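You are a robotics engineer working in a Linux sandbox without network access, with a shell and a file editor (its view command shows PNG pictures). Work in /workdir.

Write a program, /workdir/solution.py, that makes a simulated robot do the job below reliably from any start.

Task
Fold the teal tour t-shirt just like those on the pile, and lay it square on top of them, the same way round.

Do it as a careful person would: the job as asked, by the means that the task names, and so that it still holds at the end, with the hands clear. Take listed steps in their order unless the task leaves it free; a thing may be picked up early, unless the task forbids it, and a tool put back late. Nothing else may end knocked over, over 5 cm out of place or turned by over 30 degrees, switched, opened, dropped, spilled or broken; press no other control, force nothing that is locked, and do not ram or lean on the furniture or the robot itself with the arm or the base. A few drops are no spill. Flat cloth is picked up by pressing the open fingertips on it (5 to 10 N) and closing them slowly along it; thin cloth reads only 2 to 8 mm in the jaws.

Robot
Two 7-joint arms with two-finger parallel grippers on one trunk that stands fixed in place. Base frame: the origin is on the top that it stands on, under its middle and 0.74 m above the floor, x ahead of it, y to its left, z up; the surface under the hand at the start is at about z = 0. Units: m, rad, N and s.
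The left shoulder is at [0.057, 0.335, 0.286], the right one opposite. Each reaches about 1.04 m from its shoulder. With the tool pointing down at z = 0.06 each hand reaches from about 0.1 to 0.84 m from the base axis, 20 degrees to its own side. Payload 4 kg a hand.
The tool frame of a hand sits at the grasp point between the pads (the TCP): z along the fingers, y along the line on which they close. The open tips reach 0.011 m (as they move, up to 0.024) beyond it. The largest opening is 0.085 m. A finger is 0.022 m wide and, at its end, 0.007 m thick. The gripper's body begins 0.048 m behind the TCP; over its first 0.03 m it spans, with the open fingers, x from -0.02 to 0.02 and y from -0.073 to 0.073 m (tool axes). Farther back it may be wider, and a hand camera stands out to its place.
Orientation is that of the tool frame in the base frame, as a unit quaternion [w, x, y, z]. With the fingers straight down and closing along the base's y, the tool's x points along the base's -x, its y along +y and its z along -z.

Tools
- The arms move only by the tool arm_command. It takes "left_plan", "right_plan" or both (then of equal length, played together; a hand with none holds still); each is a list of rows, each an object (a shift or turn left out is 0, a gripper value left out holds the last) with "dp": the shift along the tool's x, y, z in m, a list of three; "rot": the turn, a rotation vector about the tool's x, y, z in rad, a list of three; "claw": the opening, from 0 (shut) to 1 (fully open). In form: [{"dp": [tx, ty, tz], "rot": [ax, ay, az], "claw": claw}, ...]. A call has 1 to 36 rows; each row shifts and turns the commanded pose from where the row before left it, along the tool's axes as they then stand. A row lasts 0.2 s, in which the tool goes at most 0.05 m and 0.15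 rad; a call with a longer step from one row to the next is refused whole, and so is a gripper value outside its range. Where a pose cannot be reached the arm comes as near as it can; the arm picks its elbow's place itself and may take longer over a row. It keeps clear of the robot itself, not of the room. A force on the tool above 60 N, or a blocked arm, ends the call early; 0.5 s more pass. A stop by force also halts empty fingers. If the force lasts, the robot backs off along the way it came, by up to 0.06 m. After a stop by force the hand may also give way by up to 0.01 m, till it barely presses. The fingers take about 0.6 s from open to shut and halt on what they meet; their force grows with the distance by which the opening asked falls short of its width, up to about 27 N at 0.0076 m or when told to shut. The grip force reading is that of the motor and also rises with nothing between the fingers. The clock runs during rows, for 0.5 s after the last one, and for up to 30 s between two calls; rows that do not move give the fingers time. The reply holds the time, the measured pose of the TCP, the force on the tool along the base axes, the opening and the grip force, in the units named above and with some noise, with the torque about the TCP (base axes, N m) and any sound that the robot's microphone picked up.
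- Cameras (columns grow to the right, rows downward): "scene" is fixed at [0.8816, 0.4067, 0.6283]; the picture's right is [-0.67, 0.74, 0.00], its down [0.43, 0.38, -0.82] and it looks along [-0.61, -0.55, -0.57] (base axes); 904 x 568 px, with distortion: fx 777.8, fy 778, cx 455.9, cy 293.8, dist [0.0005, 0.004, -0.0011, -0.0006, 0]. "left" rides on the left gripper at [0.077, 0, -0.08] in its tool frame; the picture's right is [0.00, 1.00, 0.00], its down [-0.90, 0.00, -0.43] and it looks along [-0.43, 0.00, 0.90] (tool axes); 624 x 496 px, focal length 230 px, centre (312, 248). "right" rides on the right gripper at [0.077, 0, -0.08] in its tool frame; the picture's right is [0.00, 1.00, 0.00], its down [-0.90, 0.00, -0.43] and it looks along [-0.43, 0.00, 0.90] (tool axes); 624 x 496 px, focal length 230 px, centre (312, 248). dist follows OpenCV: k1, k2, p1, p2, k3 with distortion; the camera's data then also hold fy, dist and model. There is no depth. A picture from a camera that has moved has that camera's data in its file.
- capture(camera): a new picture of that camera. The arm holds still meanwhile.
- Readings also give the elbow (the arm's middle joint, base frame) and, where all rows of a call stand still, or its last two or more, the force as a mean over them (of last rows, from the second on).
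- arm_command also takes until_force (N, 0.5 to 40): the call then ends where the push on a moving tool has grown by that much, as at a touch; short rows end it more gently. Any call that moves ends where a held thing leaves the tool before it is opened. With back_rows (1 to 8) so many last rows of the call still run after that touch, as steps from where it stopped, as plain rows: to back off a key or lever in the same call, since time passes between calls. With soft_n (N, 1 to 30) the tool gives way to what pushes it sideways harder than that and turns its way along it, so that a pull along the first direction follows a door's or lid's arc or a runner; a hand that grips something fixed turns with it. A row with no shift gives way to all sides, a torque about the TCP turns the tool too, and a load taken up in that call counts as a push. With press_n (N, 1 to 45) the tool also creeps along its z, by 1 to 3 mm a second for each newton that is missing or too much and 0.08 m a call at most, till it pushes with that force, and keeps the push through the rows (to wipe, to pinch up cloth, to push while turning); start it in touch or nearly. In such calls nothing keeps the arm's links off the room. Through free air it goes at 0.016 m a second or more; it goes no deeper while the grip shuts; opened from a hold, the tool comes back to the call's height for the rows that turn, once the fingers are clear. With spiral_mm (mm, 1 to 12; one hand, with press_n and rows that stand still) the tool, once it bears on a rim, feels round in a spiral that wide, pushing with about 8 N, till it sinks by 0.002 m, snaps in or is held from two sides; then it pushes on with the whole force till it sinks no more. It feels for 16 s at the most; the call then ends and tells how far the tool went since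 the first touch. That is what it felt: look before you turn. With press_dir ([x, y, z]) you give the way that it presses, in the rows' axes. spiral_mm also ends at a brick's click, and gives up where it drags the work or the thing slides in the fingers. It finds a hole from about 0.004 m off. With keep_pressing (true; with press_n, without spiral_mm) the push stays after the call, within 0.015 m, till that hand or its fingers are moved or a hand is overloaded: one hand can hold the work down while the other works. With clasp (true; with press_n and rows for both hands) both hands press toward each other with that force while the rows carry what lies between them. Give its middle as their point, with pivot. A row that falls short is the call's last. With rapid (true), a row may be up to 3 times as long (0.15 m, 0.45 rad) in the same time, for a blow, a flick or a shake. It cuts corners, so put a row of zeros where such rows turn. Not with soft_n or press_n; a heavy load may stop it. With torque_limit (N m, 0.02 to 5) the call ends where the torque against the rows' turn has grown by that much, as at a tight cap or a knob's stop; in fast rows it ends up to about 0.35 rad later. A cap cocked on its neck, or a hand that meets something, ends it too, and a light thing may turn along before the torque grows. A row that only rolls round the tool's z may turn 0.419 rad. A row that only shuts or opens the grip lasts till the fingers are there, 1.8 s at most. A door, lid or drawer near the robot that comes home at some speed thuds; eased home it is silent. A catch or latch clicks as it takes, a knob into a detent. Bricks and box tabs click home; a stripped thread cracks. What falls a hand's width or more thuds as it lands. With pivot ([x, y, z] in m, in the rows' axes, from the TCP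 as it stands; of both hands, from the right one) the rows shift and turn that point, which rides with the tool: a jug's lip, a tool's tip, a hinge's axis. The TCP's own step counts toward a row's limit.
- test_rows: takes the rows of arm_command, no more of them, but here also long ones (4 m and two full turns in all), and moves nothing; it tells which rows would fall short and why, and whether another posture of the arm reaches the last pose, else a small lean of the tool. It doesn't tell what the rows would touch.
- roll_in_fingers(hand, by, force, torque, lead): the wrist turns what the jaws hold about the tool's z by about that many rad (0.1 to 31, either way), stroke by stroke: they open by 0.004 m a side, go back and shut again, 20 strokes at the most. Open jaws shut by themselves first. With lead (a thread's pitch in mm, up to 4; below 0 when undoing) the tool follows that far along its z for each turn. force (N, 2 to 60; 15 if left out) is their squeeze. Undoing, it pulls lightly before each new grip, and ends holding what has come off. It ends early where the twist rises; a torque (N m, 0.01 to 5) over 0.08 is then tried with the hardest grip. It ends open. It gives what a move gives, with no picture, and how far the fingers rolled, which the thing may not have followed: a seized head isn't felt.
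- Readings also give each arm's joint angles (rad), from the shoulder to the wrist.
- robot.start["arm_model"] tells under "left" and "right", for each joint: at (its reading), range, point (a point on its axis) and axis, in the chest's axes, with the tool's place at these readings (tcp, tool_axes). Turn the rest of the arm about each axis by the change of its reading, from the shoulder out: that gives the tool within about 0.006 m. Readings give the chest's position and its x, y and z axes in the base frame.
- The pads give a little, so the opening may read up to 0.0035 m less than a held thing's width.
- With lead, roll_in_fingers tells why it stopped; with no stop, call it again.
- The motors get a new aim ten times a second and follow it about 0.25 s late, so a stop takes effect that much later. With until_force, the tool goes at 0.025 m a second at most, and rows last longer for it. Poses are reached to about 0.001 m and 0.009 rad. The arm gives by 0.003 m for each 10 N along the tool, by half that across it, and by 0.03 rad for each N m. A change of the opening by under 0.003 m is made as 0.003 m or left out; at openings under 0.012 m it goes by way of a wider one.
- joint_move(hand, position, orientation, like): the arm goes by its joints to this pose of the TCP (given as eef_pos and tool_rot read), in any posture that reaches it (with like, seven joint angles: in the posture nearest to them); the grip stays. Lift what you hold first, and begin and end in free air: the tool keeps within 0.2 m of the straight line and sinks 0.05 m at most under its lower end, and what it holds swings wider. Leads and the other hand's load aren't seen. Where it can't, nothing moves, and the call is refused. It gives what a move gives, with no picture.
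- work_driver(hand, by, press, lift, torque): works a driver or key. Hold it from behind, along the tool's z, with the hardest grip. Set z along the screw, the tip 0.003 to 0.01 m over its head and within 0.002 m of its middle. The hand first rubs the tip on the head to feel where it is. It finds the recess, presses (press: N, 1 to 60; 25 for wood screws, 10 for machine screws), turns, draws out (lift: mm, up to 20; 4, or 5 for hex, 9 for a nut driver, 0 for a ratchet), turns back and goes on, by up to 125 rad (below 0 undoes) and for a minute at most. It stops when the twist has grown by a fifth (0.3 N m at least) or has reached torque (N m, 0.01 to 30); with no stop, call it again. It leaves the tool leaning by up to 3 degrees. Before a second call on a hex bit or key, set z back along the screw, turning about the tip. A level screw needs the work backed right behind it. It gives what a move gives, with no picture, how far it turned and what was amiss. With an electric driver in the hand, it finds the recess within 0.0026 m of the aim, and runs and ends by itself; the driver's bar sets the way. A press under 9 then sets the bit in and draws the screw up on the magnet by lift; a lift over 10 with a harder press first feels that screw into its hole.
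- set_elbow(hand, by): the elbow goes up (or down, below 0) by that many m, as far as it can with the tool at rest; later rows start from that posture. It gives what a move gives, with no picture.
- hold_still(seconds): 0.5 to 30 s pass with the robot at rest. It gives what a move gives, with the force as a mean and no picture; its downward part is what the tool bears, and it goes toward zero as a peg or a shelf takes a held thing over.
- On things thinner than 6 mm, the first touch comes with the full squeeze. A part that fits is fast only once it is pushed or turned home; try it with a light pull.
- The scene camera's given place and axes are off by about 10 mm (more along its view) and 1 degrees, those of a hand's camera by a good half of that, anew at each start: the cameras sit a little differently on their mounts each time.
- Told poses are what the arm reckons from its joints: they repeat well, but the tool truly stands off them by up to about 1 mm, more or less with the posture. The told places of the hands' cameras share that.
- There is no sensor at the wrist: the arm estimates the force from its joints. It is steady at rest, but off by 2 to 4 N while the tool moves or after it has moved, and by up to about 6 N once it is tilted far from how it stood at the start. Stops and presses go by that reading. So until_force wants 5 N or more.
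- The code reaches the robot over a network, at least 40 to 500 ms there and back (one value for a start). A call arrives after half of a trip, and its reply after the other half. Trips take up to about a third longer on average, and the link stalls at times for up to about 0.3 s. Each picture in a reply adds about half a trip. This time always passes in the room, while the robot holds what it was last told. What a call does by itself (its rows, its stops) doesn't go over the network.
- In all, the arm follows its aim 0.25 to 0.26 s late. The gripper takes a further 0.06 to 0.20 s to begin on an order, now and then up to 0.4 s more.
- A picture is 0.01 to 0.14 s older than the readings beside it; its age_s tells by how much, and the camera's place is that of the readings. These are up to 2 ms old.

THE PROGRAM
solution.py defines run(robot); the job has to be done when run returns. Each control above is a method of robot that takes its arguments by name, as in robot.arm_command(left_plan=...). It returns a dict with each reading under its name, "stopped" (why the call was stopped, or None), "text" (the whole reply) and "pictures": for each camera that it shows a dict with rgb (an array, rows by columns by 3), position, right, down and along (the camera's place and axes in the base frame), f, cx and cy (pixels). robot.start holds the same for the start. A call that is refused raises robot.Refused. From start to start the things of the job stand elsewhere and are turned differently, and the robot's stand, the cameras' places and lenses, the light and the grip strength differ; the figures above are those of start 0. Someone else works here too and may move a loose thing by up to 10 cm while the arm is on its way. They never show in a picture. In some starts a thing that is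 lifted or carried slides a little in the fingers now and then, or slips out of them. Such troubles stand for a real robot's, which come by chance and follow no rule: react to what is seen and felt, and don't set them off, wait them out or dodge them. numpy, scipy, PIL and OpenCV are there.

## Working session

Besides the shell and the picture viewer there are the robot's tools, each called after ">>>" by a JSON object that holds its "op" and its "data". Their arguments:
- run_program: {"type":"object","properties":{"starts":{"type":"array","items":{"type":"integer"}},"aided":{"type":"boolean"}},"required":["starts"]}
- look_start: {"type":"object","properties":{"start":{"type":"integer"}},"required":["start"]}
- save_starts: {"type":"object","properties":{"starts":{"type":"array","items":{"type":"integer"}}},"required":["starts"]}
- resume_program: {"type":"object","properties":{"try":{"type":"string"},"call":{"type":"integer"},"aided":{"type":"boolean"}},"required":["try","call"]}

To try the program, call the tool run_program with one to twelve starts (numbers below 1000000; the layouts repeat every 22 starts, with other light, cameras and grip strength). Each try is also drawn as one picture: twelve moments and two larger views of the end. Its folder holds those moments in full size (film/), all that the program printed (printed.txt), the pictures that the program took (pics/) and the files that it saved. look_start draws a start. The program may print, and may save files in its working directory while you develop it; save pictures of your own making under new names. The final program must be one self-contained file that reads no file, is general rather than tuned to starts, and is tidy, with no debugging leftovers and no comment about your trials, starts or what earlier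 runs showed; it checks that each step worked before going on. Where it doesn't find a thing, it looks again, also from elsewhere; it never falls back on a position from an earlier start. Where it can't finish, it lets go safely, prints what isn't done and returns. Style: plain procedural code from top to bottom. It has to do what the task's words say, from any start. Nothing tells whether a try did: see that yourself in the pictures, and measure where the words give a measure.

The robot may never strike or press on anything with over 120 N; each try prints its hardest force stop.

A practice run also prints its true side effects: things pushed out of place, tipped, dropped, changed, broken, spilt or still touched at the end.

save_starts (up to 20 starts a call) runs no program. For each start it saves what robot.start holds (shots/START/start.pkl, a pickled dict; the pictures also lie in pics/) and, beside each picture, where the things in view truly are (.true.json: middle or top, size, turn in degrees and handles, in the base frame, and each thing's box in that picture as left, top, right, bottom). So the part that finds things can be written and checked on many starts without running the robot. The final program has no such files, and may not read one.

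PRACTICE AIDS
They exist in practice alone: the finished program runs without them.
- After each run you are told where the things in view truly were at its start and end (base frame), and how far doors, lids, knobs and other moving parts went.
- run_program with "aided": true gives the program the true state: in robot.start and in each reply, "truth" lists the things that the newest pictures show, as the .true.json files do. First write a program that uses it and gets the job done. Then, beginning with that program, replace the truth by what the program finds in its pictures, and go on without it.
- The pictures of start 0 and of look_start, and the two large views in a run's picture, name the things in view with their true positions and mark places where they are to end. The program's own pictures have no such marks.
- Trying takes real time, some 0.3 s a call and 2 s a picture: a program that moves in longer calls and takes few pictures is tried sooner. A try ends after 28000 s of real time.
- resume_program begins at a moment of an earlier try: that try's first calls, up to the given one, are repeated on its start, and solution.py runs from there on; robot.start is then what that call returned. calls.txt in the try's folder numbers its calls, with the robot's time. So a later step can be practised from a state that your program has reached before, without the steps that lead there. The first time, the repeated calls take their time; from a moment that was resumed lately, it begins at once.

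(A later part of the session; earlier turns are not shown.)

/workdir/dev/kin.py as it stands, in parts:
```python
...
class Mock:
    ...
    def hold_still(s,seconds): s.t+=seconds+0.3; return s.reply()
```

View /workdir/start0/pics/000_scene.png

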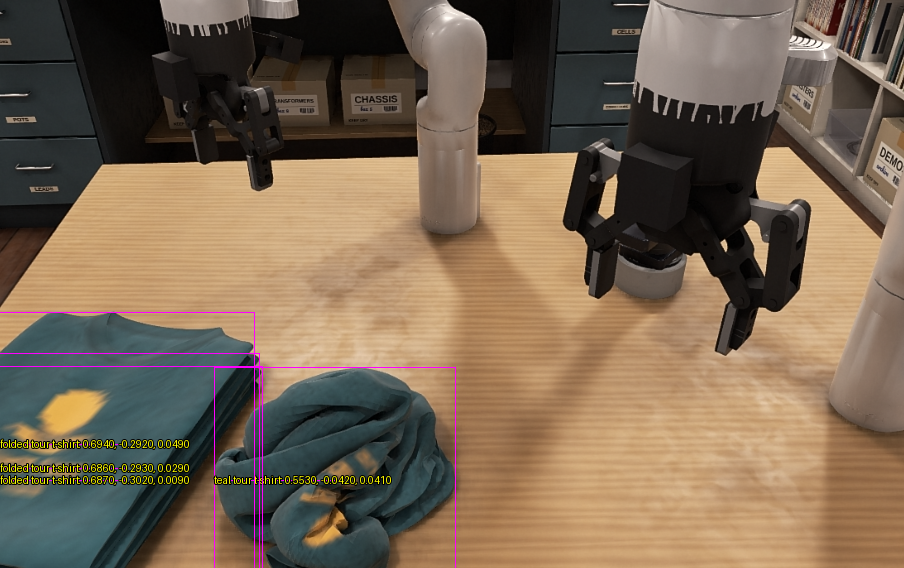

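View /workdir/pics/t0.png

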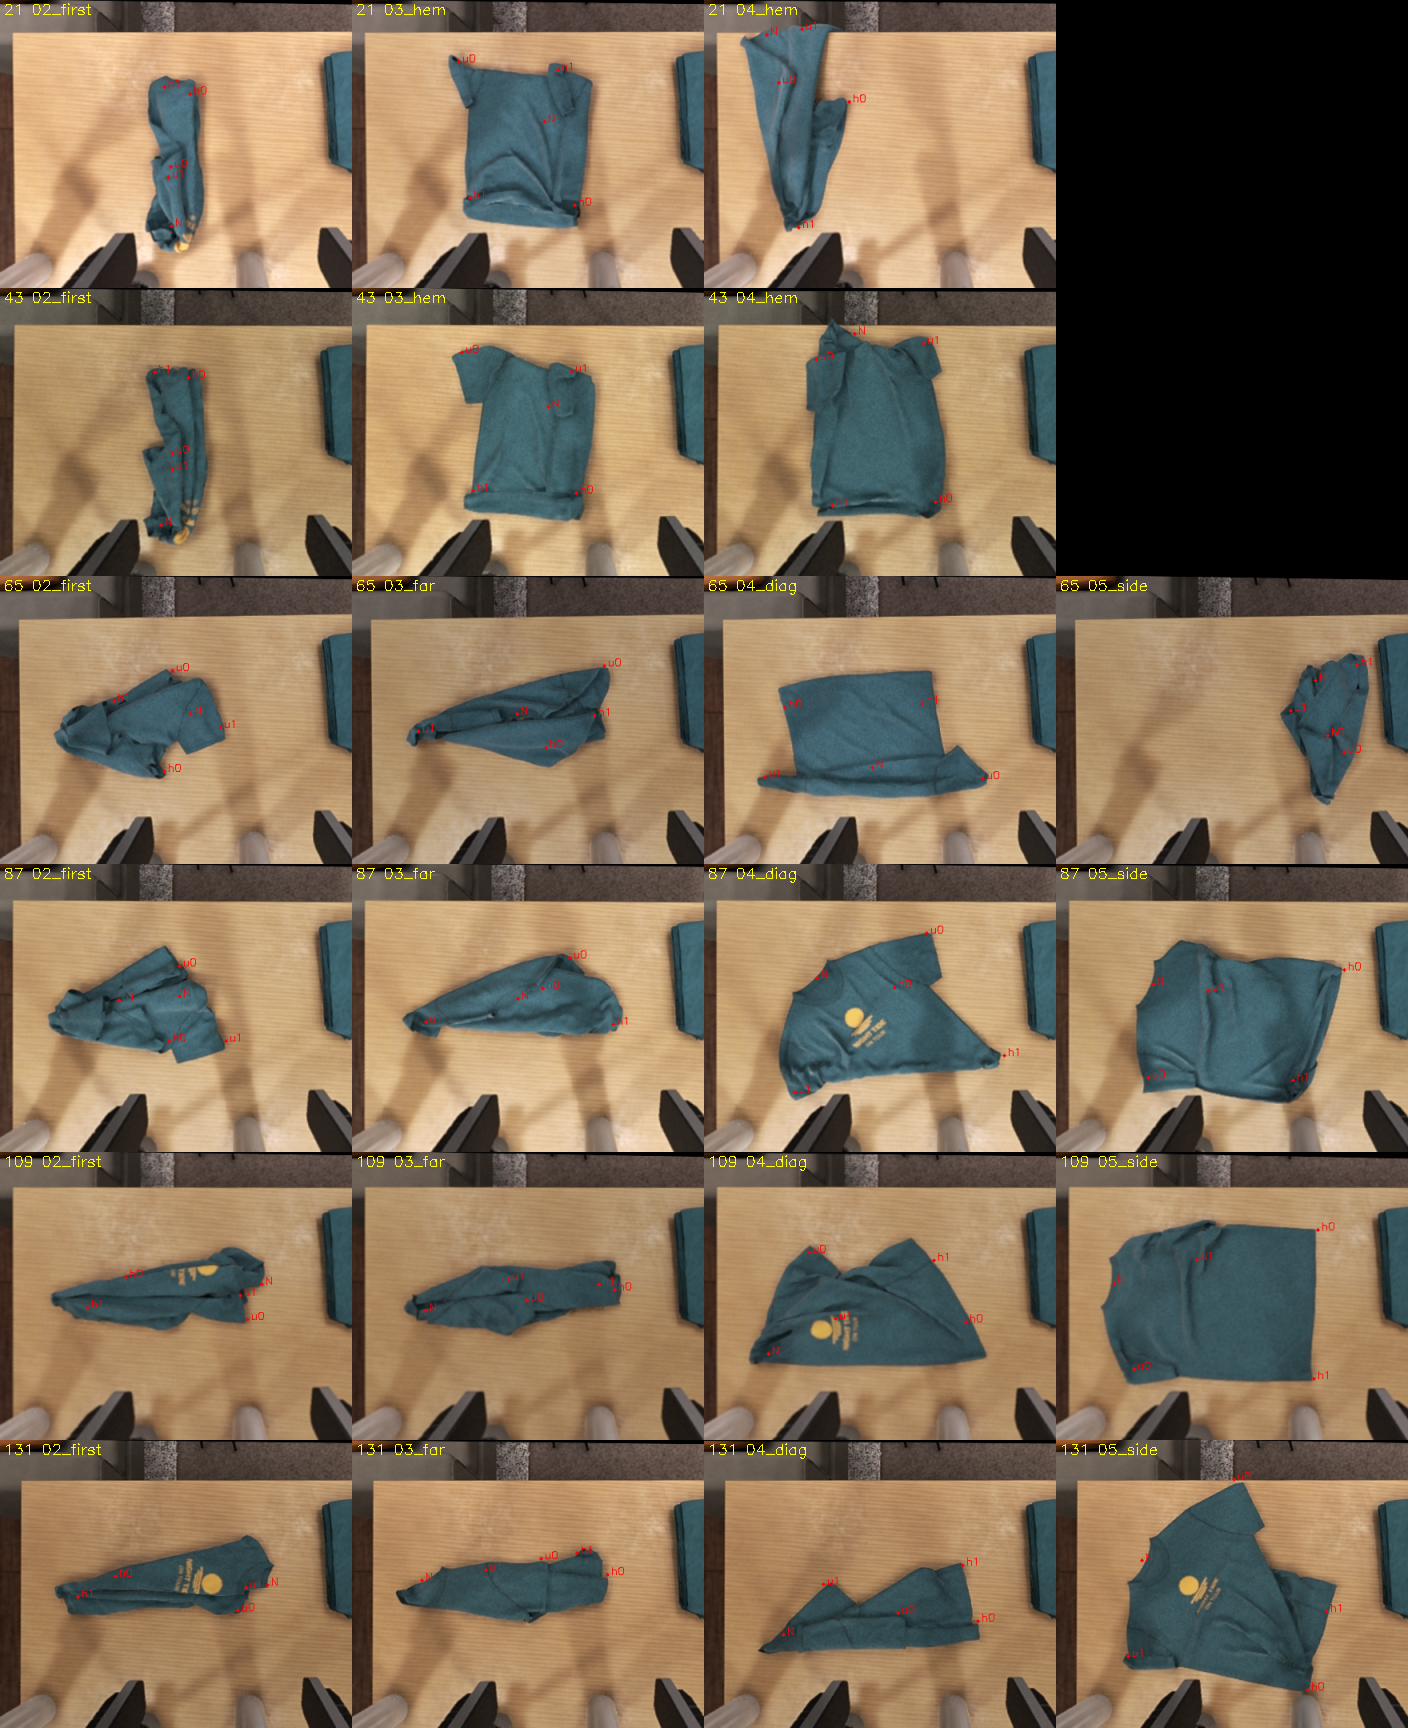

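View /workdir/pics/t1.png

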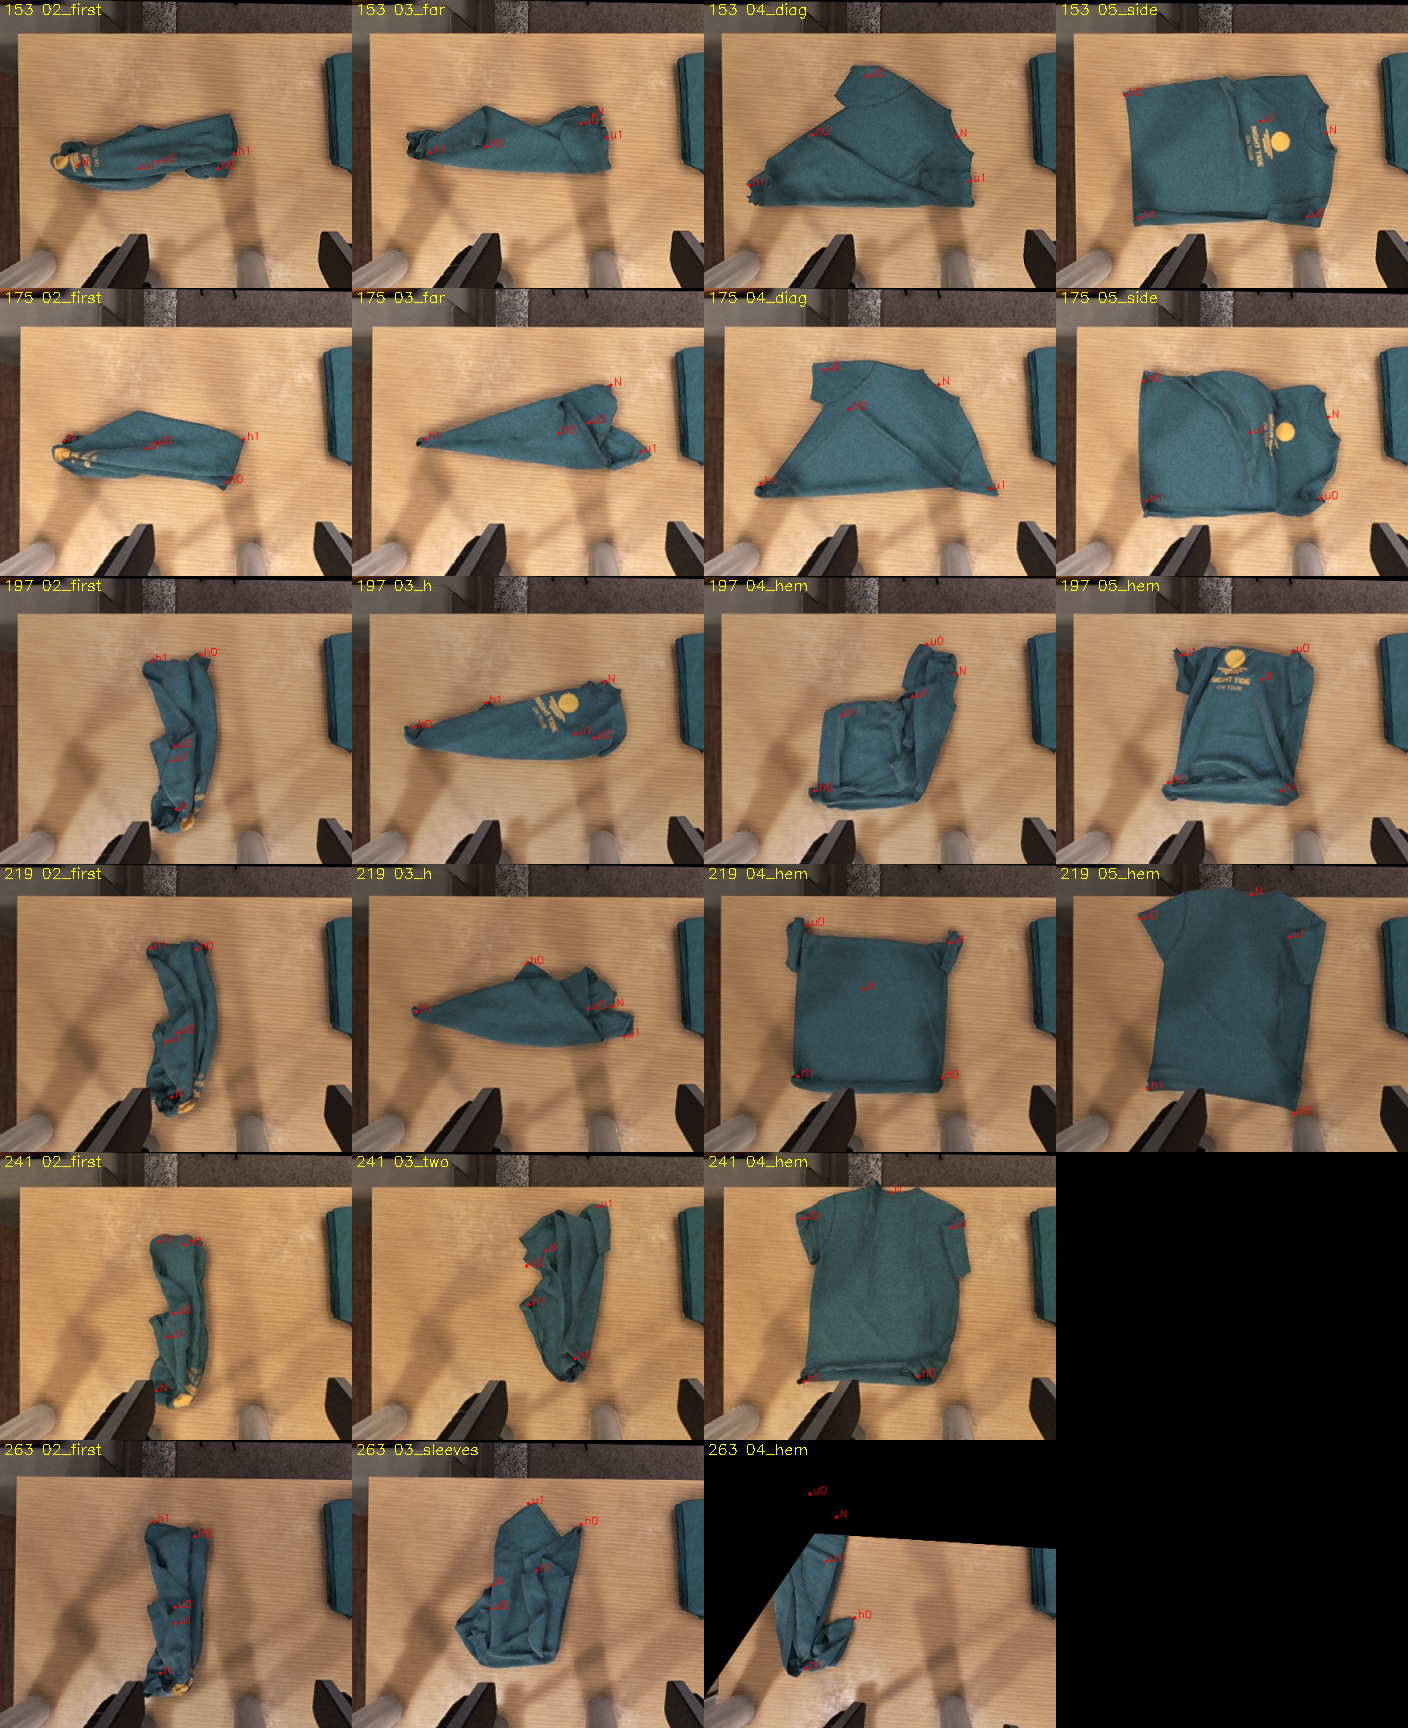

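View /workdir/pics/ortho0.png

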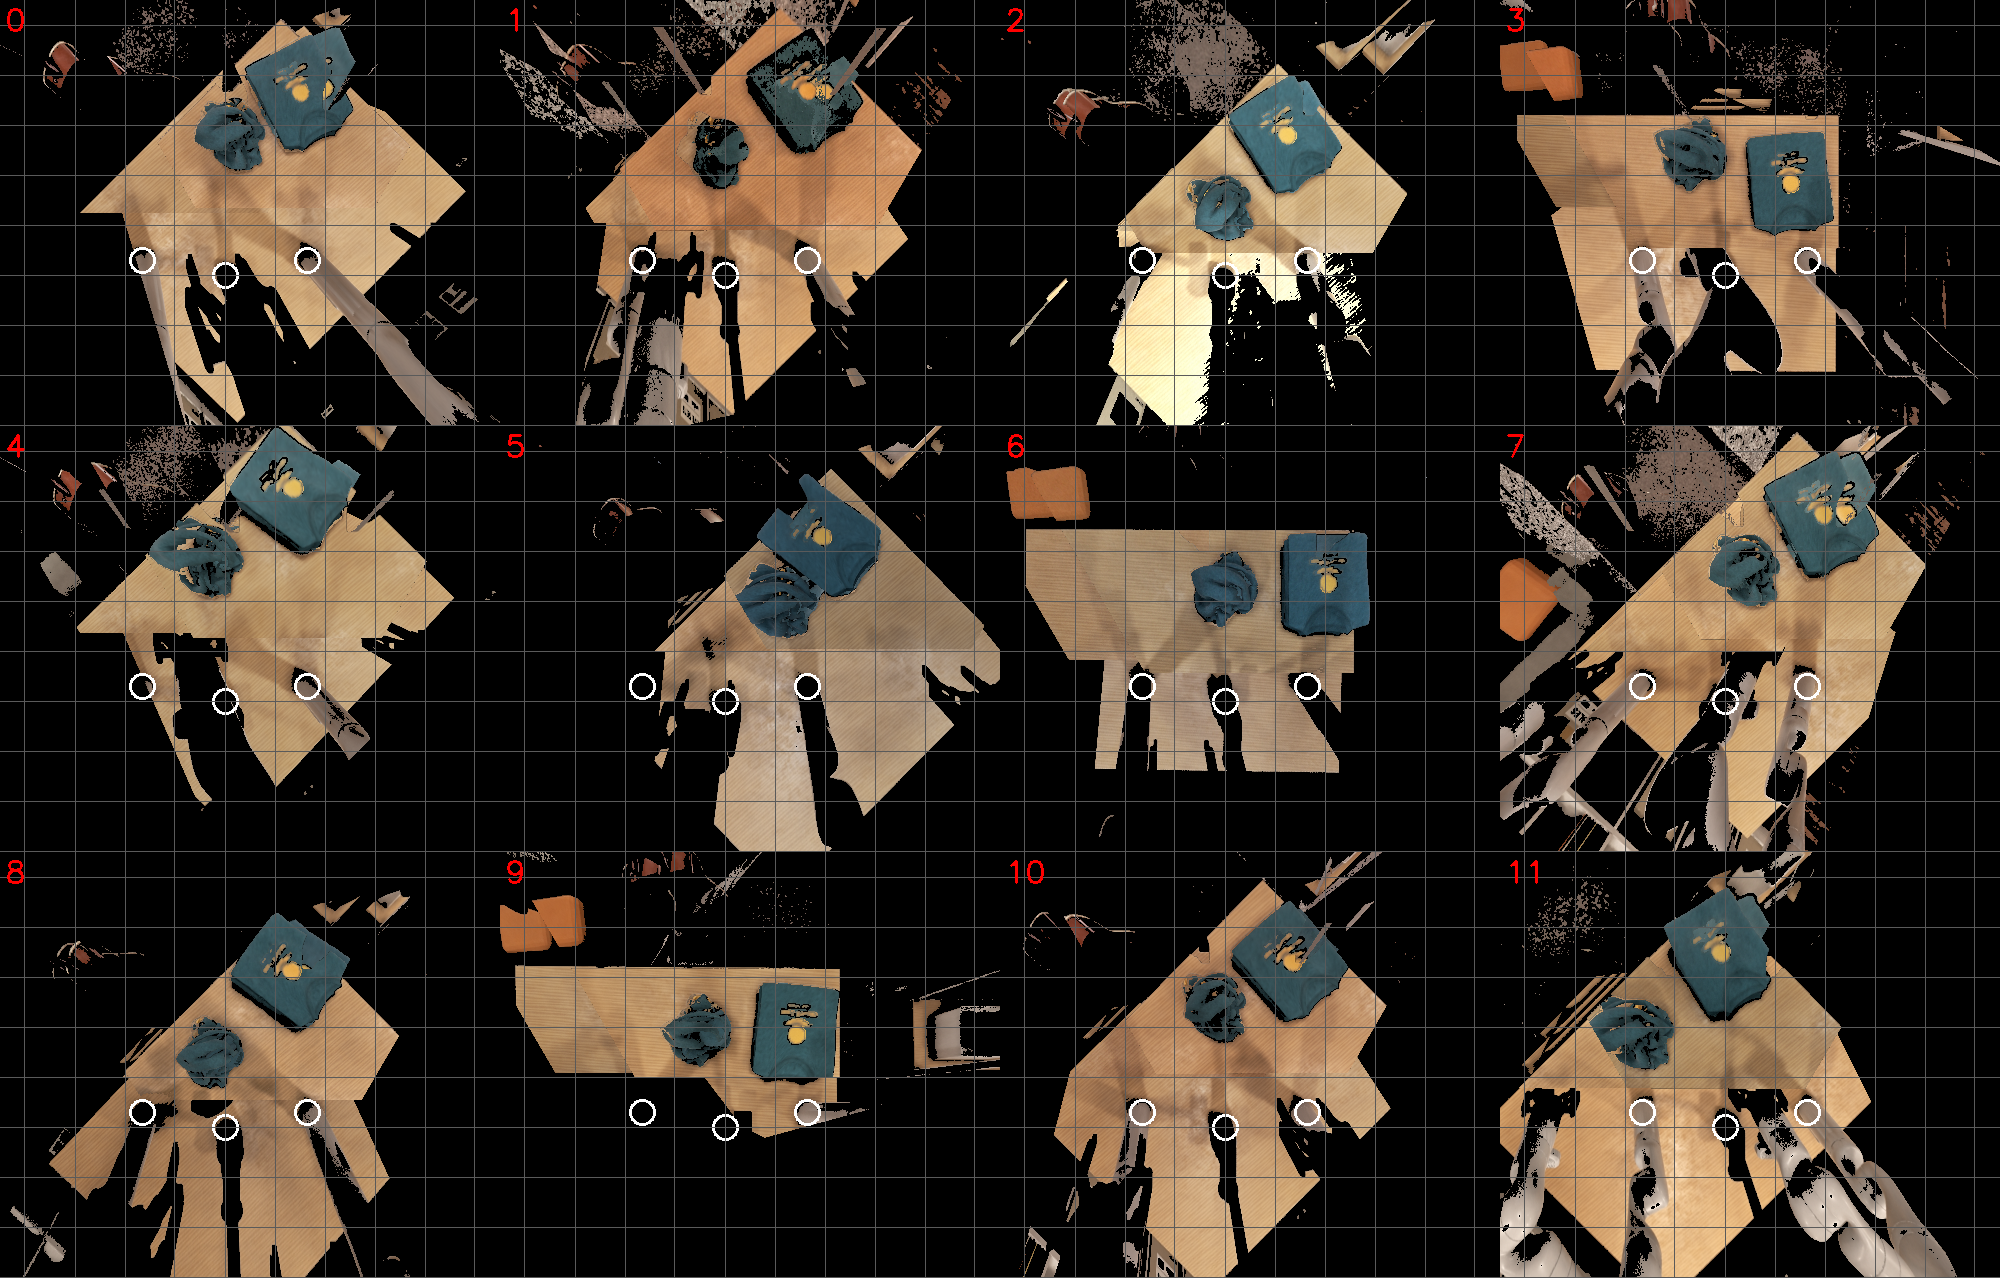

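View /workdir/pics/ortho1.png

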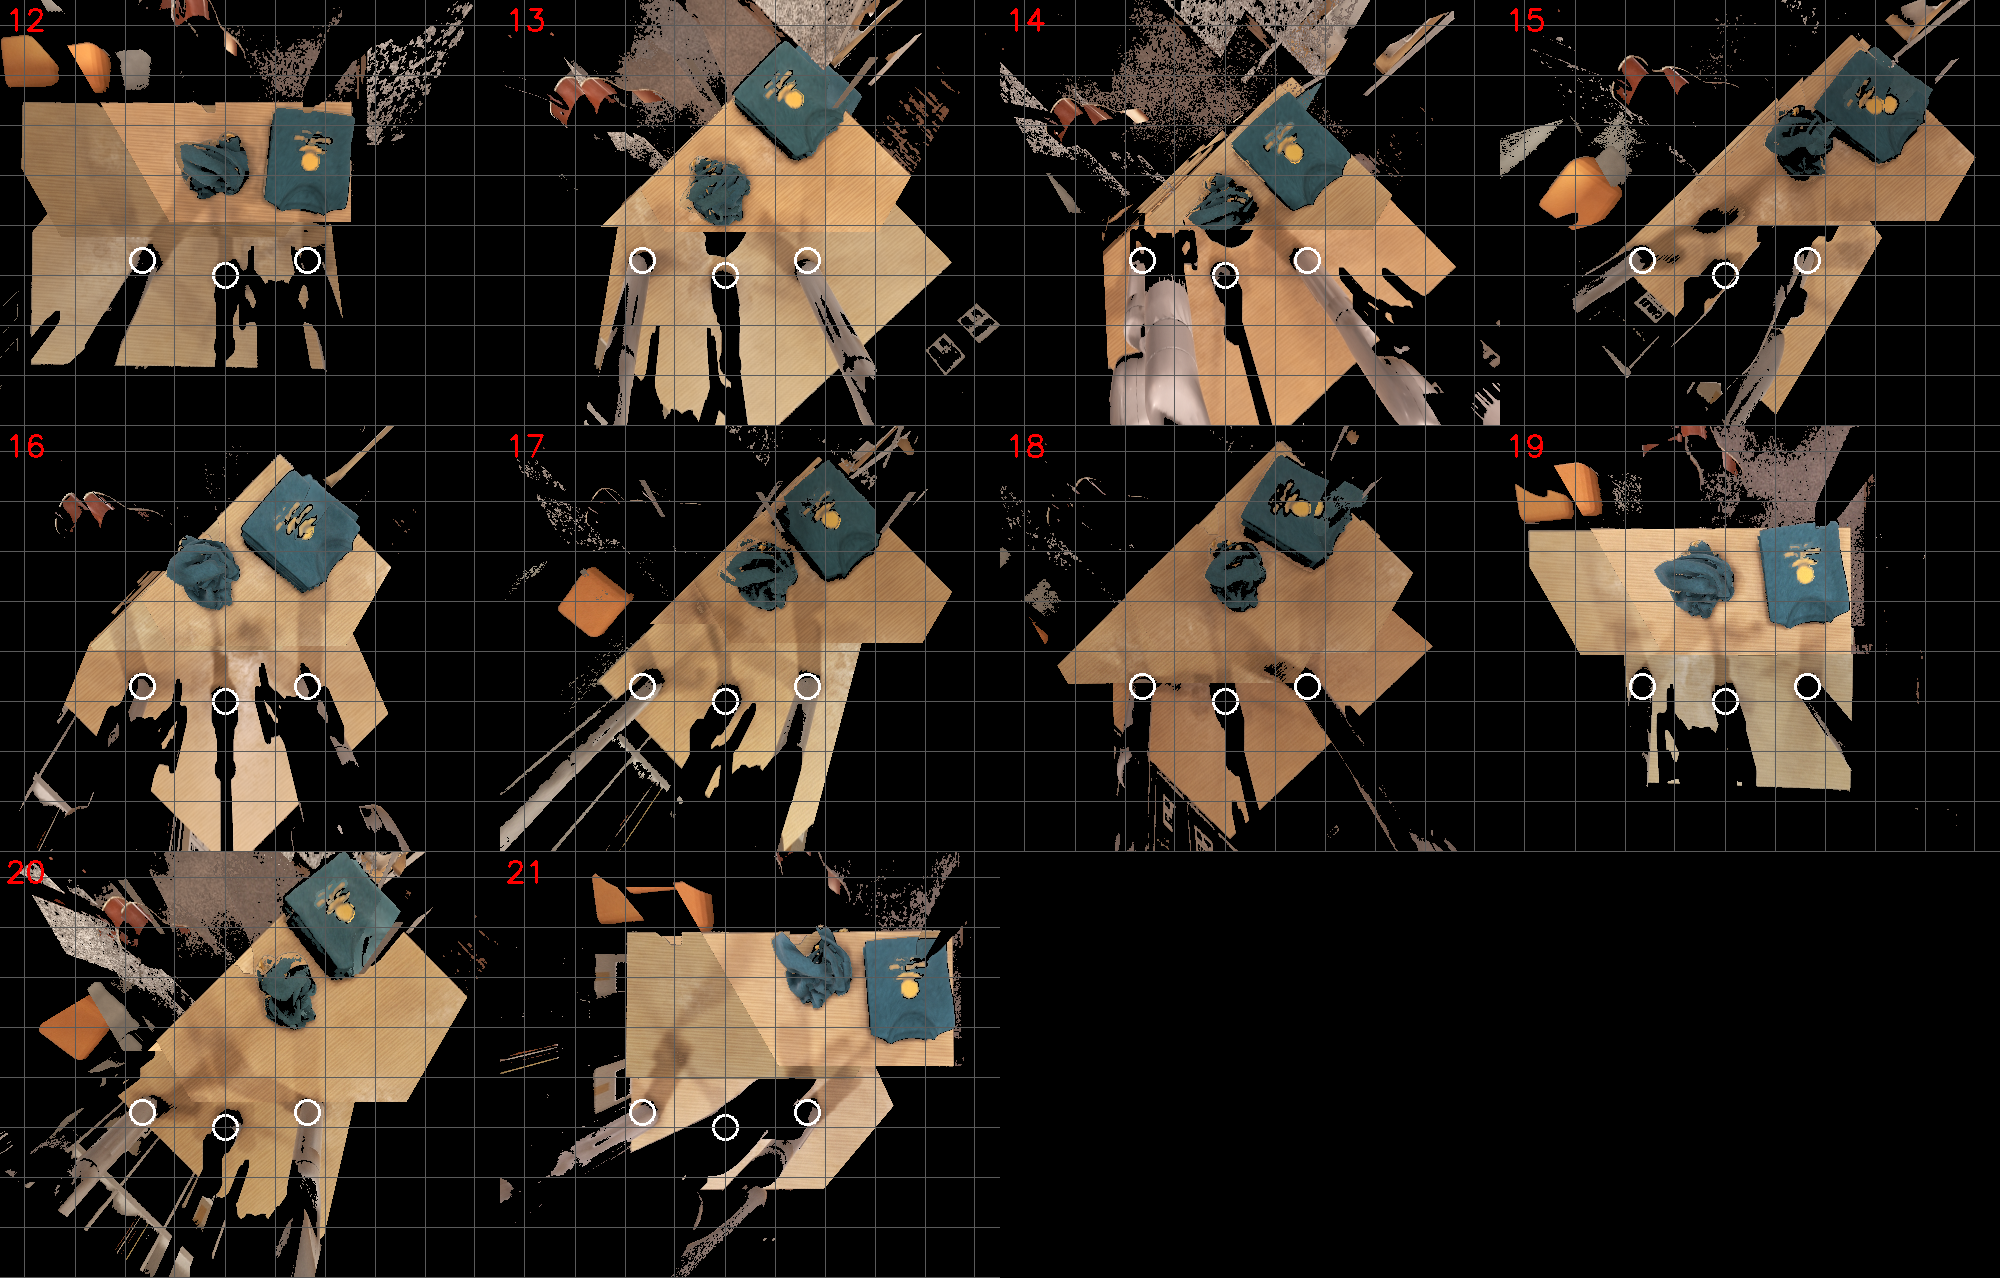

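```bash
cd /workdir; cat > solution.py <<'E'
import time
def run(robot):
    t=time.time()
    robot.hold_still(seconds=20)
    print('wall',round(t%10000),round(time.time()%10000))
E
python - <<'E'
import pickle,numpy as np
s=pickle.load(open('shots/21/start.pkl','rb'))
print(s['arm_model']['left']['range']); print(s['arm_model']['right']['range']); print(s['arm_model']['left']['point'],s['arm_model']['left']['axis'])
E
for k in 219 241 21 65 263; do echo == $k; grep -v '  Q' runs/007_start$k/log.txt | grep -v '^     T' | cut -c1-150 | grep -E 'pinch|lift2|WIDTH|ERR|lay'; done; head -30 runs/007_start219/calls.txt | cut -c1-200
```

```text
[[-3.05433, 3.05433], [-2.19911, 2.19911], [-3.05433, 3.05433], [0.03491, 2.53073], [-3.05433, 3.05433], [-2.04204, 2.04204], [-3.05433, 3.05433]]
[[-3.05433, 3.05433], [-2.19911, 2.19911], [-3.05433, 3.05433], [0.03491, 2.53073], [-3.05433, 3.05433], [-2.04204, 2.04204], [-3.05433, 3.05433]]
[[0.06, 0.33, -0.1283], [0.0638, 0.3338, 0.0], [0.1539, 0.2513, 0.1715], [0.2351, 0.1597, 0.3427], [0.3807, 0.0166, 0.3849], [0.4568, -0.054, 0.4065], [0.4568, -0.0541, 0.239]] [[0.0, 0.0, -1.0], [0.7128, 0.7014, 0.0], [0.4064, -0.413, 0.815], [0.6719, 0.7395, 0.0397], [0.7192, -0.6644, 0.2036], [0.6785, 0.7346, 0.0003], [0.0007, -0.0002, -1.0]]
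== 219
pinch1/6 wall 259 t 15.1  | l [0.4, 0.55, 0.452] F[-1, -2, -1] g0.0853 | r [0.748, -0.4, 0.029] F[1, 0, 5] g0.0072
lay1/30 wall 499 t 21.9  | l [0.4, 0.55, 0.452] F[-1, -2, -1] g0.0853 | r [0.177, -0.102, 0.045] F[1, 0, 2] g0.0061
pinch1/6 wall 744 t 37.7  | l [0.399, 0.549, 0.451] F[-1, 0, -1] g0.0853 | r [0.625, -0.04, 0.027] F[0, 0, 2] g0.0040
lay1/33 wall 945 t 45.8  | l [0.399, 0.549, 0.451] F[-1, 0, 0] g0.0853 | r [0.422, 0.24, 0.046] F[-1, 0, 0] g0.0040
pinch1/6 wall 1095 t 62.6  | l [0.432, 0.228, 0.025] F[0, -1, -3] g0.0040 | r [0.567, -0.101, 0.026] F[0, 1, 2] g0.0040
lift2/8 wall 1171 t 65.9  | l [0.598, 0.108, 0.75] F[-2, 0, -4] g0.0036 | r [0.6, -0.249, 0.747] F[-1, -1, 0] g0.0040
     WIDTH 0.437
lay2/14 wall 1288 t 72.8  | l [0.219, 0.151, 0.036] F[1, -4, -1] g0.0032 | r [0.221, -0.292, 0.034] F[2, 3, 0] g0.0043
pinch1/6 wall 1436 t 87.7  | l [0.246, 0.134, 0.029] F[-2, -4, 8] g0.0061 | r [0.244, -0.27, 0.029] F[-1, 1, 0] g0.0043
lift2/9 wall 1487 t 91.0  | l [0.597, 0.118, 0.747] F[-2, -1, -3] g0.0047 | r [0.6, -0.262, 0.749] F[-1, 0, -2] g0.0040
     WIDTH 0.466
lay2/14 wall 1585 t 98.0  | l [0.217, 0.167, 0.036] F[1, -3, -1] g0.0029 | r [0.224, -0.302, 0.033] F[2, 3, 0] g0.0032
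== 241
pinch0/8 wall 127 t 10.4  | l [0.401, 0.551, 0.452] F[0, 0, 0] g0.0852 | r [0.749, -0.4, 0.03] F[-1, -3, 8] g0.0087
lay1/30 wall 386 t 17.1  | l [0.401, 0.55, 0.452] F[0, 0, 0] g0.0852 | r [0.176, -0.1, 0.044] F[1, -1, 1] g0.0075
pinch0/8 wall 681 t 32.3  | l [0.613, -0.051, 0.027] F[0, 1, 7] g0.0045 | r [0.42, -0.42, 0.4] F[-1, 0, 1] g0.0852
pinch0/8 wall 963 t 44.5  | l [0.582, 0.103, 0.075] F[1, 1, 0] g0.0027 | r [0.605, -0.156, 0.028] F[-4, -2, 7] g0.0072
lift2/8 wall 1020 t 47.7  | l [0.598, 0.054, 0.75] F[2, 2, 0] g0.0027 | r [0.597, -0.192, 0.743] F[-2, -2, -1] g0.0039
     ERR 0.008 
     WIDTH 0.349
lay2/14 wall 1163 t 55.5  | l [0.226, 0.1, 0.033] F[0, 1, 1] g0.0000 | r [0.219, -0.246, 0.035] F[-1, -1, 0] g0.0039
     ERR 0.008 
pinch0/8 wall 1268 t 66.9  | l [0.418, -0.125, 0.028] F[-1, 2, 8] g0.0036 | r [0.42, -0.42, 0.4] F[-3, 0, -1] g0.0849
pinch0/8 wall 1385 t 74.6  | l [0.388, 0.034, 0.076] F[1, 0, 1] g0.0036 | r [0.274, -0.216, 0.029] F[0, 0, 7] g0.0039
lift2/9 wall 1448 t 78.4  | l [0.598, 0.112, 0.75] F[2, 1, -1] g0.0036 | r [0.604, -0.248, 0.745] F[-3, -1, -2] g0.0033
     ERR 0.007 
     WIDTH 0.393
lay2/14 wall 1539 t 84.2  | l [0.222, 0.127, 0.037] F[0, -4, 2] g0.0036 | r [0.221, -0.266, 0.037] F[0, 2, -1] g0.0033
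== 21
pinch0/8 wall 293 t 16.0  | l [0.401, 0.55, 0.45] F[0, -2, 0] g0.0851 | r [0.749, -0.399, 0.03] F[3, 0, 8] g0.0072
lay1/30 wall 524 t 22.8  | l [0.401, 0.55, 0.45] F[0, -2, 0] g0.0851 | r [0.176, -0.102, 0.04] F[2, 0, 2] g0.0068
     ERR 0.006 
pinch0/8 wall 829 t 38.8  | l [0.608, -0.071, 0.029] F[-1, 0, 7] g0.0046 | r [0.42, -0.421, 0.401] F[1, -1, 0] g0.0851
pinch0/8 wall 1031 t 50.9  | l [0.576, 0.135, 0.074] F[0, 0, -1] g0.0042 | r [0.587, -0.122, 0.029] F[2, 0, 7] g0.0076
lift2/8 wall 1090 t 53.5  | l [0.598, 0.101, 0.748] F[-1, -8, 1] g0.0046 | r [0.603, -0.245, 0.744] F[-1, 8, -1] g0.0068
     ERR 0.009 
     WIDTH 0.335
lay2/14 wall 1183 t 59.2  | l [0.23, 0.093, 0.038] F[-2, -12, 2] g0.0023 | r [0.226, -0.239, 0.038] F[2, 10, 4] g0.0068
     ERR 0.012 
     ERR 0.006 
pinch0/8 wall 1369 t 77.5  | l [0.28, 0.058, 0.029] F[-1, -2, 7] g0.0046 | r [0.262, -0.222, 0.032] F[0, 1, 8] g0.0011
lift2/9 wall 1385 t 78.5 stopped in row 2 (right hand): the held thing left the tool; the commanded pose is now the measured one | l [0.28, 0.072, 0.1
     ERR 0.676 time: 78.5
     WIDTH 0.454
lay2/14 wall 1624 t 100.9  | l [0.219, 0.159, 0.036] F[2, 0, 3] g0.0042 | r [0.221, -0.298, 0.035] F[1, 1, 2] g0.0004
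== 65
pinch1/6 wall 133 t 12.8  | l [0.399, 0.55, 0.45] F[0, -1, -1] g0.0853 | r [0.622, -0.396, 0.11] F[-1, -2, 2] g0.0084
lay1/32 wall 354 t 20.3  | l [0.399, 0.55, 0.45] F[0, -1, 0] g0.0853 | r [0.419, 0.24, 0.045] F[0, 0, 3] g0.0081
pinch0/8 wall 545 t 33.6  | l [0.4, 0.548, 0.451] F[2, -1, -1] g0.0853 | r [0.412, -0.227, 0.026] F[0, -2, 6] g0.0043
lay1/31 wall 749 t 41.1  | l [0.4, 0.549, 0.451] F[1, -1, -1] g0.0853 | r [0.418, 0.239, 0.041] F[0, -2, 1] g0.0041
pinch0/8 wall 1073 t 63.3  | l [0.413, 0.253, 0.028] F[2, -1, 7] g0.0067 | r [0.608, -0.346, 0.026] F[0, -1, 7] g0.0035
lift2/7 wall 1134 t 66.7  | l [0.602, 0.24, 0.596] F[0, -1, -1] g0.0065 | r [0.601, -0.381, 0.596] F[-1, -1, 2] g0.0035
     WIDTH 0.715
lay2/14 wall 1256 t 74.5  | l [0.28, 0.292, 0.036] F[1, -3, 1] g0.0065 | r [0.281, -0.427, 0.034] F[2, 2, 0] g0.0035
pinch0/8 wall 1357 t 87.7  | l [0.274, 0.234, 0.031] F[-2, -3, 8] g0.0081 | r [0.42, -0.42, 0.4] F[0, 0, 2] g0.0853
pinch0/8 wall 1529 t 100.6  | l [0.244, 0.436, 0.078] F[2, -1, -1] g0.0076 | r [0.449, 0.315, 0.031] F[0, -3, 7] g0.0041
lift2/11 wall 1575 t 104.3 stopped in row 11 (left hand): the held thing left the tool; the commanded pose is now the measured one | l [0.599, 0.158, 
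     ERR 0.007 time: 104.3
     WIDTH 0.648
lay2/14 wall 1646 t 113.6  | l [0.219, 0.254, 0.035] F[0, -1, 0] g0.0000 | r [0.219, -0.394, 0.036] F[1, 0, 2] g0.0024
== 263
pinch1/6 wall 249 t 15.1  | l [0.4, 0.551, 0.451] F[-1, -1, 1] g0.0851 | r [0.748, -0.399, 0.03] F[0, -1, 8] g0.0083
lay1/30 wall 486 t 21.8  | l [0.4, 0.551, 0.451] F[-1, -1, 1] g0.0851 | r [0.176, -0.103, 0.042] F[0, 1, 3] g0.0070
pinch1/6 wall 731 t 32.8  | l [0.311, -0.114, 0.035] F[-6, 3, 28] g0.0045 | r [0.421, -0.42, 0.401] F[-2, 0, 1] g0.0851
     ERR 0.010 
     ERR 0.012 
pinch1/6 wall 948 t 40.4  | l [0.28, 0.146, 0.068] F[0, -4, -1] g0.0035 | r [0.351, 0.027, 0.027] F[-2, 0, 4] g0.0038
lift2/9 wall 991 t 42.0 stopped in row 4 (left hand): the arm was blocked; the commanded pose is now the measured one | l [0.296, 0.167, 0.27] F[16, -
     ERR 0.638 time: 42.0
     WIDTH 0.170
lay2/15 wall 1140 t 49.4  | l [0.219, 0.015, 0.038] F[3, -9, 3] g0.0032 | r [0.223, -0.157, 0.036] F[-1, 8, 1] g0.0032
pinch1/6 wall 1326 t 65.0  | l [0.508, -0.113, 0.029] F[0, -2, 7] g0.0061 | r [0.421, -0.419, 0.401] F[-1, 1, 1] g0.0851
pinch1/6 wall 1479 t 75.9  | l [0.476, 0.018, 0.076] F[0, -4, 1] g0.0051 | r [0.616, -0.09, 0.027] F[-2, 1, 3] g0.0026
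lift2/8 wall 1518 t 77.6 stopped in row 4 (right hand): the held thing left the tool; the commanded pose is now the measured one | l [0.444, 0.054, 0.
     ERR 0.455 time: 77.6
     WIDTH 0.338
lay2/14 wall 1660 t 89.8  | l [0.22, 0.098, 0.038] F[2, -2, 10] g0.0045 | r [0.22, -0.239, 0.034] F[-1, -1, 0] g0.0000
     ERR 0.206 
1 3.8 s arm_command
2 4.6 s arm_command
3 4.7 s capture
4 5.0 s capture
5 7.8 s arm_command
6 15.1 s arm_command
7 21.9 s arm_command
8 23.5 s arm_command
9 26.7 s arm_command
10 26.8 s capture
11 27.1 s capture
12 30.4 s arm_command
13 37.7 s arm_command
14 45.8 s arm_command
15 48.3 s arm_command
16 51.5 s arm_command
17 51.6 s capture
18 51.8 s capture
19 55.1 s arm_command
20 62.6 s arm_command
21 65.9 s arm_command
22 68.9 s arm_command
23 69.0 s capture
24 69.2 s capture
25 72.8 s arm_command
26 75.1 s arm_command
27 77.3 s arm_command
28 77.5 s capture
29 77.7 s capture
30 80.5 s arm_command
```

>>> {"op": "run_program", "data": {"starts": [21]}}

```text
start 21: the program ran to its end; ended at 21 s after 1 calls; force stops 0; side effects: none; picture: runs/008_start21/film.png
truly, at the start (base frame, m): teal tour t-shirt middle [0.622, -0.396, 0.041], its own corners (two of the hem, then the upper outer ends) [[0.484, -0.358, 0.002], [0.621, -0.377, 0.001], [0.539, -0.476, 0.003], [0.549, -0.32, 0.001]], the middle of its top edge [0.762, -0.399, 0.009], 13% lying open; folded tour t-shirt middle [0.536, -0.707, 0.049], turned 94.0 degrees; folded tour t-shirt middle [0.527, -0.709, 0.029], turned 95.0 degrees; folded tour t-shirt middle [0.521, -0.712, 0.009], turned 93.0 degrees
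truly, at the end (base frame, m): teal tour t-shirt middle [0.622, -0.396, 0.041], its own corners (two of the hem, then the upper outer ends) [[0.484, -0.358, 0.002], [0.621, -0.377, 0.001], [0.539, -0.476, 0.003], [0.549, -0.32, 0.001]], the middle of its top edge [0.762, -0.399, 0.009], 13% lying open; folded tour t-shirt middle [0.536, -0.707, 0.049], turned 94.0 degrees; folded tour t-shirt middle [0.527, -0.709, 0.029], turned 95.0 degrees; folded tour t-shirt middle [0.521, -0.712, 0.009], turned 93.0 degrees
wall 1877 1892
```

>>> {"op": "run_program", "data": {"starts": [43]}}

```text
start 43: the program ran to its end; ended at 21 s after 1 calls; force stops 0; side effects: none; picture: runs/009_start43/film.png
truly, at the start (base frame, m): teal tour t-shirt middle [0.622, -0.396, 0.041], its own corners (two of the hem, then the upper outer ends) [[0.484, -0.358, 0.002], [0.621, -0.377, 0.001], [0.539, -0.476, 0.003], [0.549, -0.32, 0.001]], the middle of its top edge [0.762, -0.399, 0.009], 13% lying open; folded tour t-shirt middle [0.536, -0.707, 0.049], turned 94.0 degrees; folded tour t-shirt middle [0.527, -0.709, 0.029], turned 95.0 degrees; folded tour t-shirt middle [0.521, -0.712, 0.009], turned 93.0 degrees
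truly, at the end (base frame, m): teal tour t-shirt middle [0.622, -0.396, 0.041], its own corners (two of the hem, then the upper outer ends) [[0.484, -0.358, 0.002], [0.621, -0.377, 0.001], [0.539, -0.476, 0.003], [0.549, -0.32, 0.001]], the middle of its top edge [0.762, -0.399, 0.009], 13% lying open; folded tour t-shirt middle [0.536, -0.707, 0.049], turned 94.0 degrees; folded tour t-shirt middle [0.527, -0.709, 0.029], turned 95.0 degrees; folded tour t-shirt middle [0.521, -0.712, 0.009], turned 93.0 degrees
wall 1932 1944
```

```bash
cd /workdir; ls runs/007_start219/pics runs/007_start219/film | head -70; grep '^     T' runs/007_start219/log.txt | tail -2;  grep '^     T' runs/007_start109/log.txt | tail -1; grep '^     T' runs/007_start153/log.txt | tail -1; grep '^     T' runs/007_start131/log.txt | tail -1
python - <<'E'
import cv2,numpy as np
t=[]
for f in ['219/top05_hem','109/top05_side','131/top05_side','175/top04_diag']:
    im=cv2.imread('runs/007_start%s.png'%f); im=cv2.resize(im,None,fx=2,fy=2,interpolation=cv2.INTER_CUBIC)
    for k in range(0,900,80): cv2.line(im,(k,0),(k,10),(0,0,255),1); cv2.line(im,(0,k),(10,k),(0,0,255),1)
    t.append(im)
cv2.imwrite('pics/s.png',np.vstack([np.hstack(t[:2]),np.hstack(t[2:])]))
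E
```

```text
runs/007_start219/film:
00_0s.png
01_15s.png
02_22s.png
03_38s.png
04_46s.png
05_63s.png
06_69s.png
07_75s.png
08_81s.png
09_94s.png
10_94s.png
11_103s.png

runs/007_start219/pics:
000_left.json
000_left.png
000_right.json
000_right.png
000_scene.json
000_scene.png
003_left.json
003_left.png
004_right.json
004_right.png
013_left.json
013_left.png
014_right.json
014_right.png
024_left.json
024_left.png
025_right.json
025_right.png
032_left.json
032_left.png
033_scene.json
033_scene.png
038_left.json
038_left.png
039_right.json
039_right.png
047_left.json
047_left.png
048_scene.json
048_scene.png
053_left.json
053_left.png
054_right.json
054_right.png
     T [[0.119, -0.295, 0.007], [0.199, 0.164, 0.008], [0.729, 0.187, 0.002], [0.672, -0.278, 0.019]] [0.805, -0.161, -0.008] 0.89 0.026
     T [[0.119, -0.295, 0.007], [0.199, 0.164, 0.008], [0.729, 0.187, 0.002], [0.672, -0.278, 0.019]] [0.805, -0.161, -0.008] 0.89 0.026
     T [[0.657, -0.368, 0.002], [0.191, -0.357, 0.013], [0.222, 0.206, 0.019], [0.565, 0.008, 0.006]] [0.489, 0.268, 0.002] 0.84 0.039
     T [[0.602, 0.235, 0.002], [0.22, 0.188, 0.011], [0.224, -0.335, 0.015], [0.521, -0.189, 0.001]] [0.484, -0.394, 0.002] 0.78 0.038
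     T [[0.119, -0.337, 0.012], [0.365, -0.396, 0.004], [0.776, -0.107, 0.002], [0.223, 0.223, 0.033]] [0.524, 0.181, 0.002] 0.8 0.035
```

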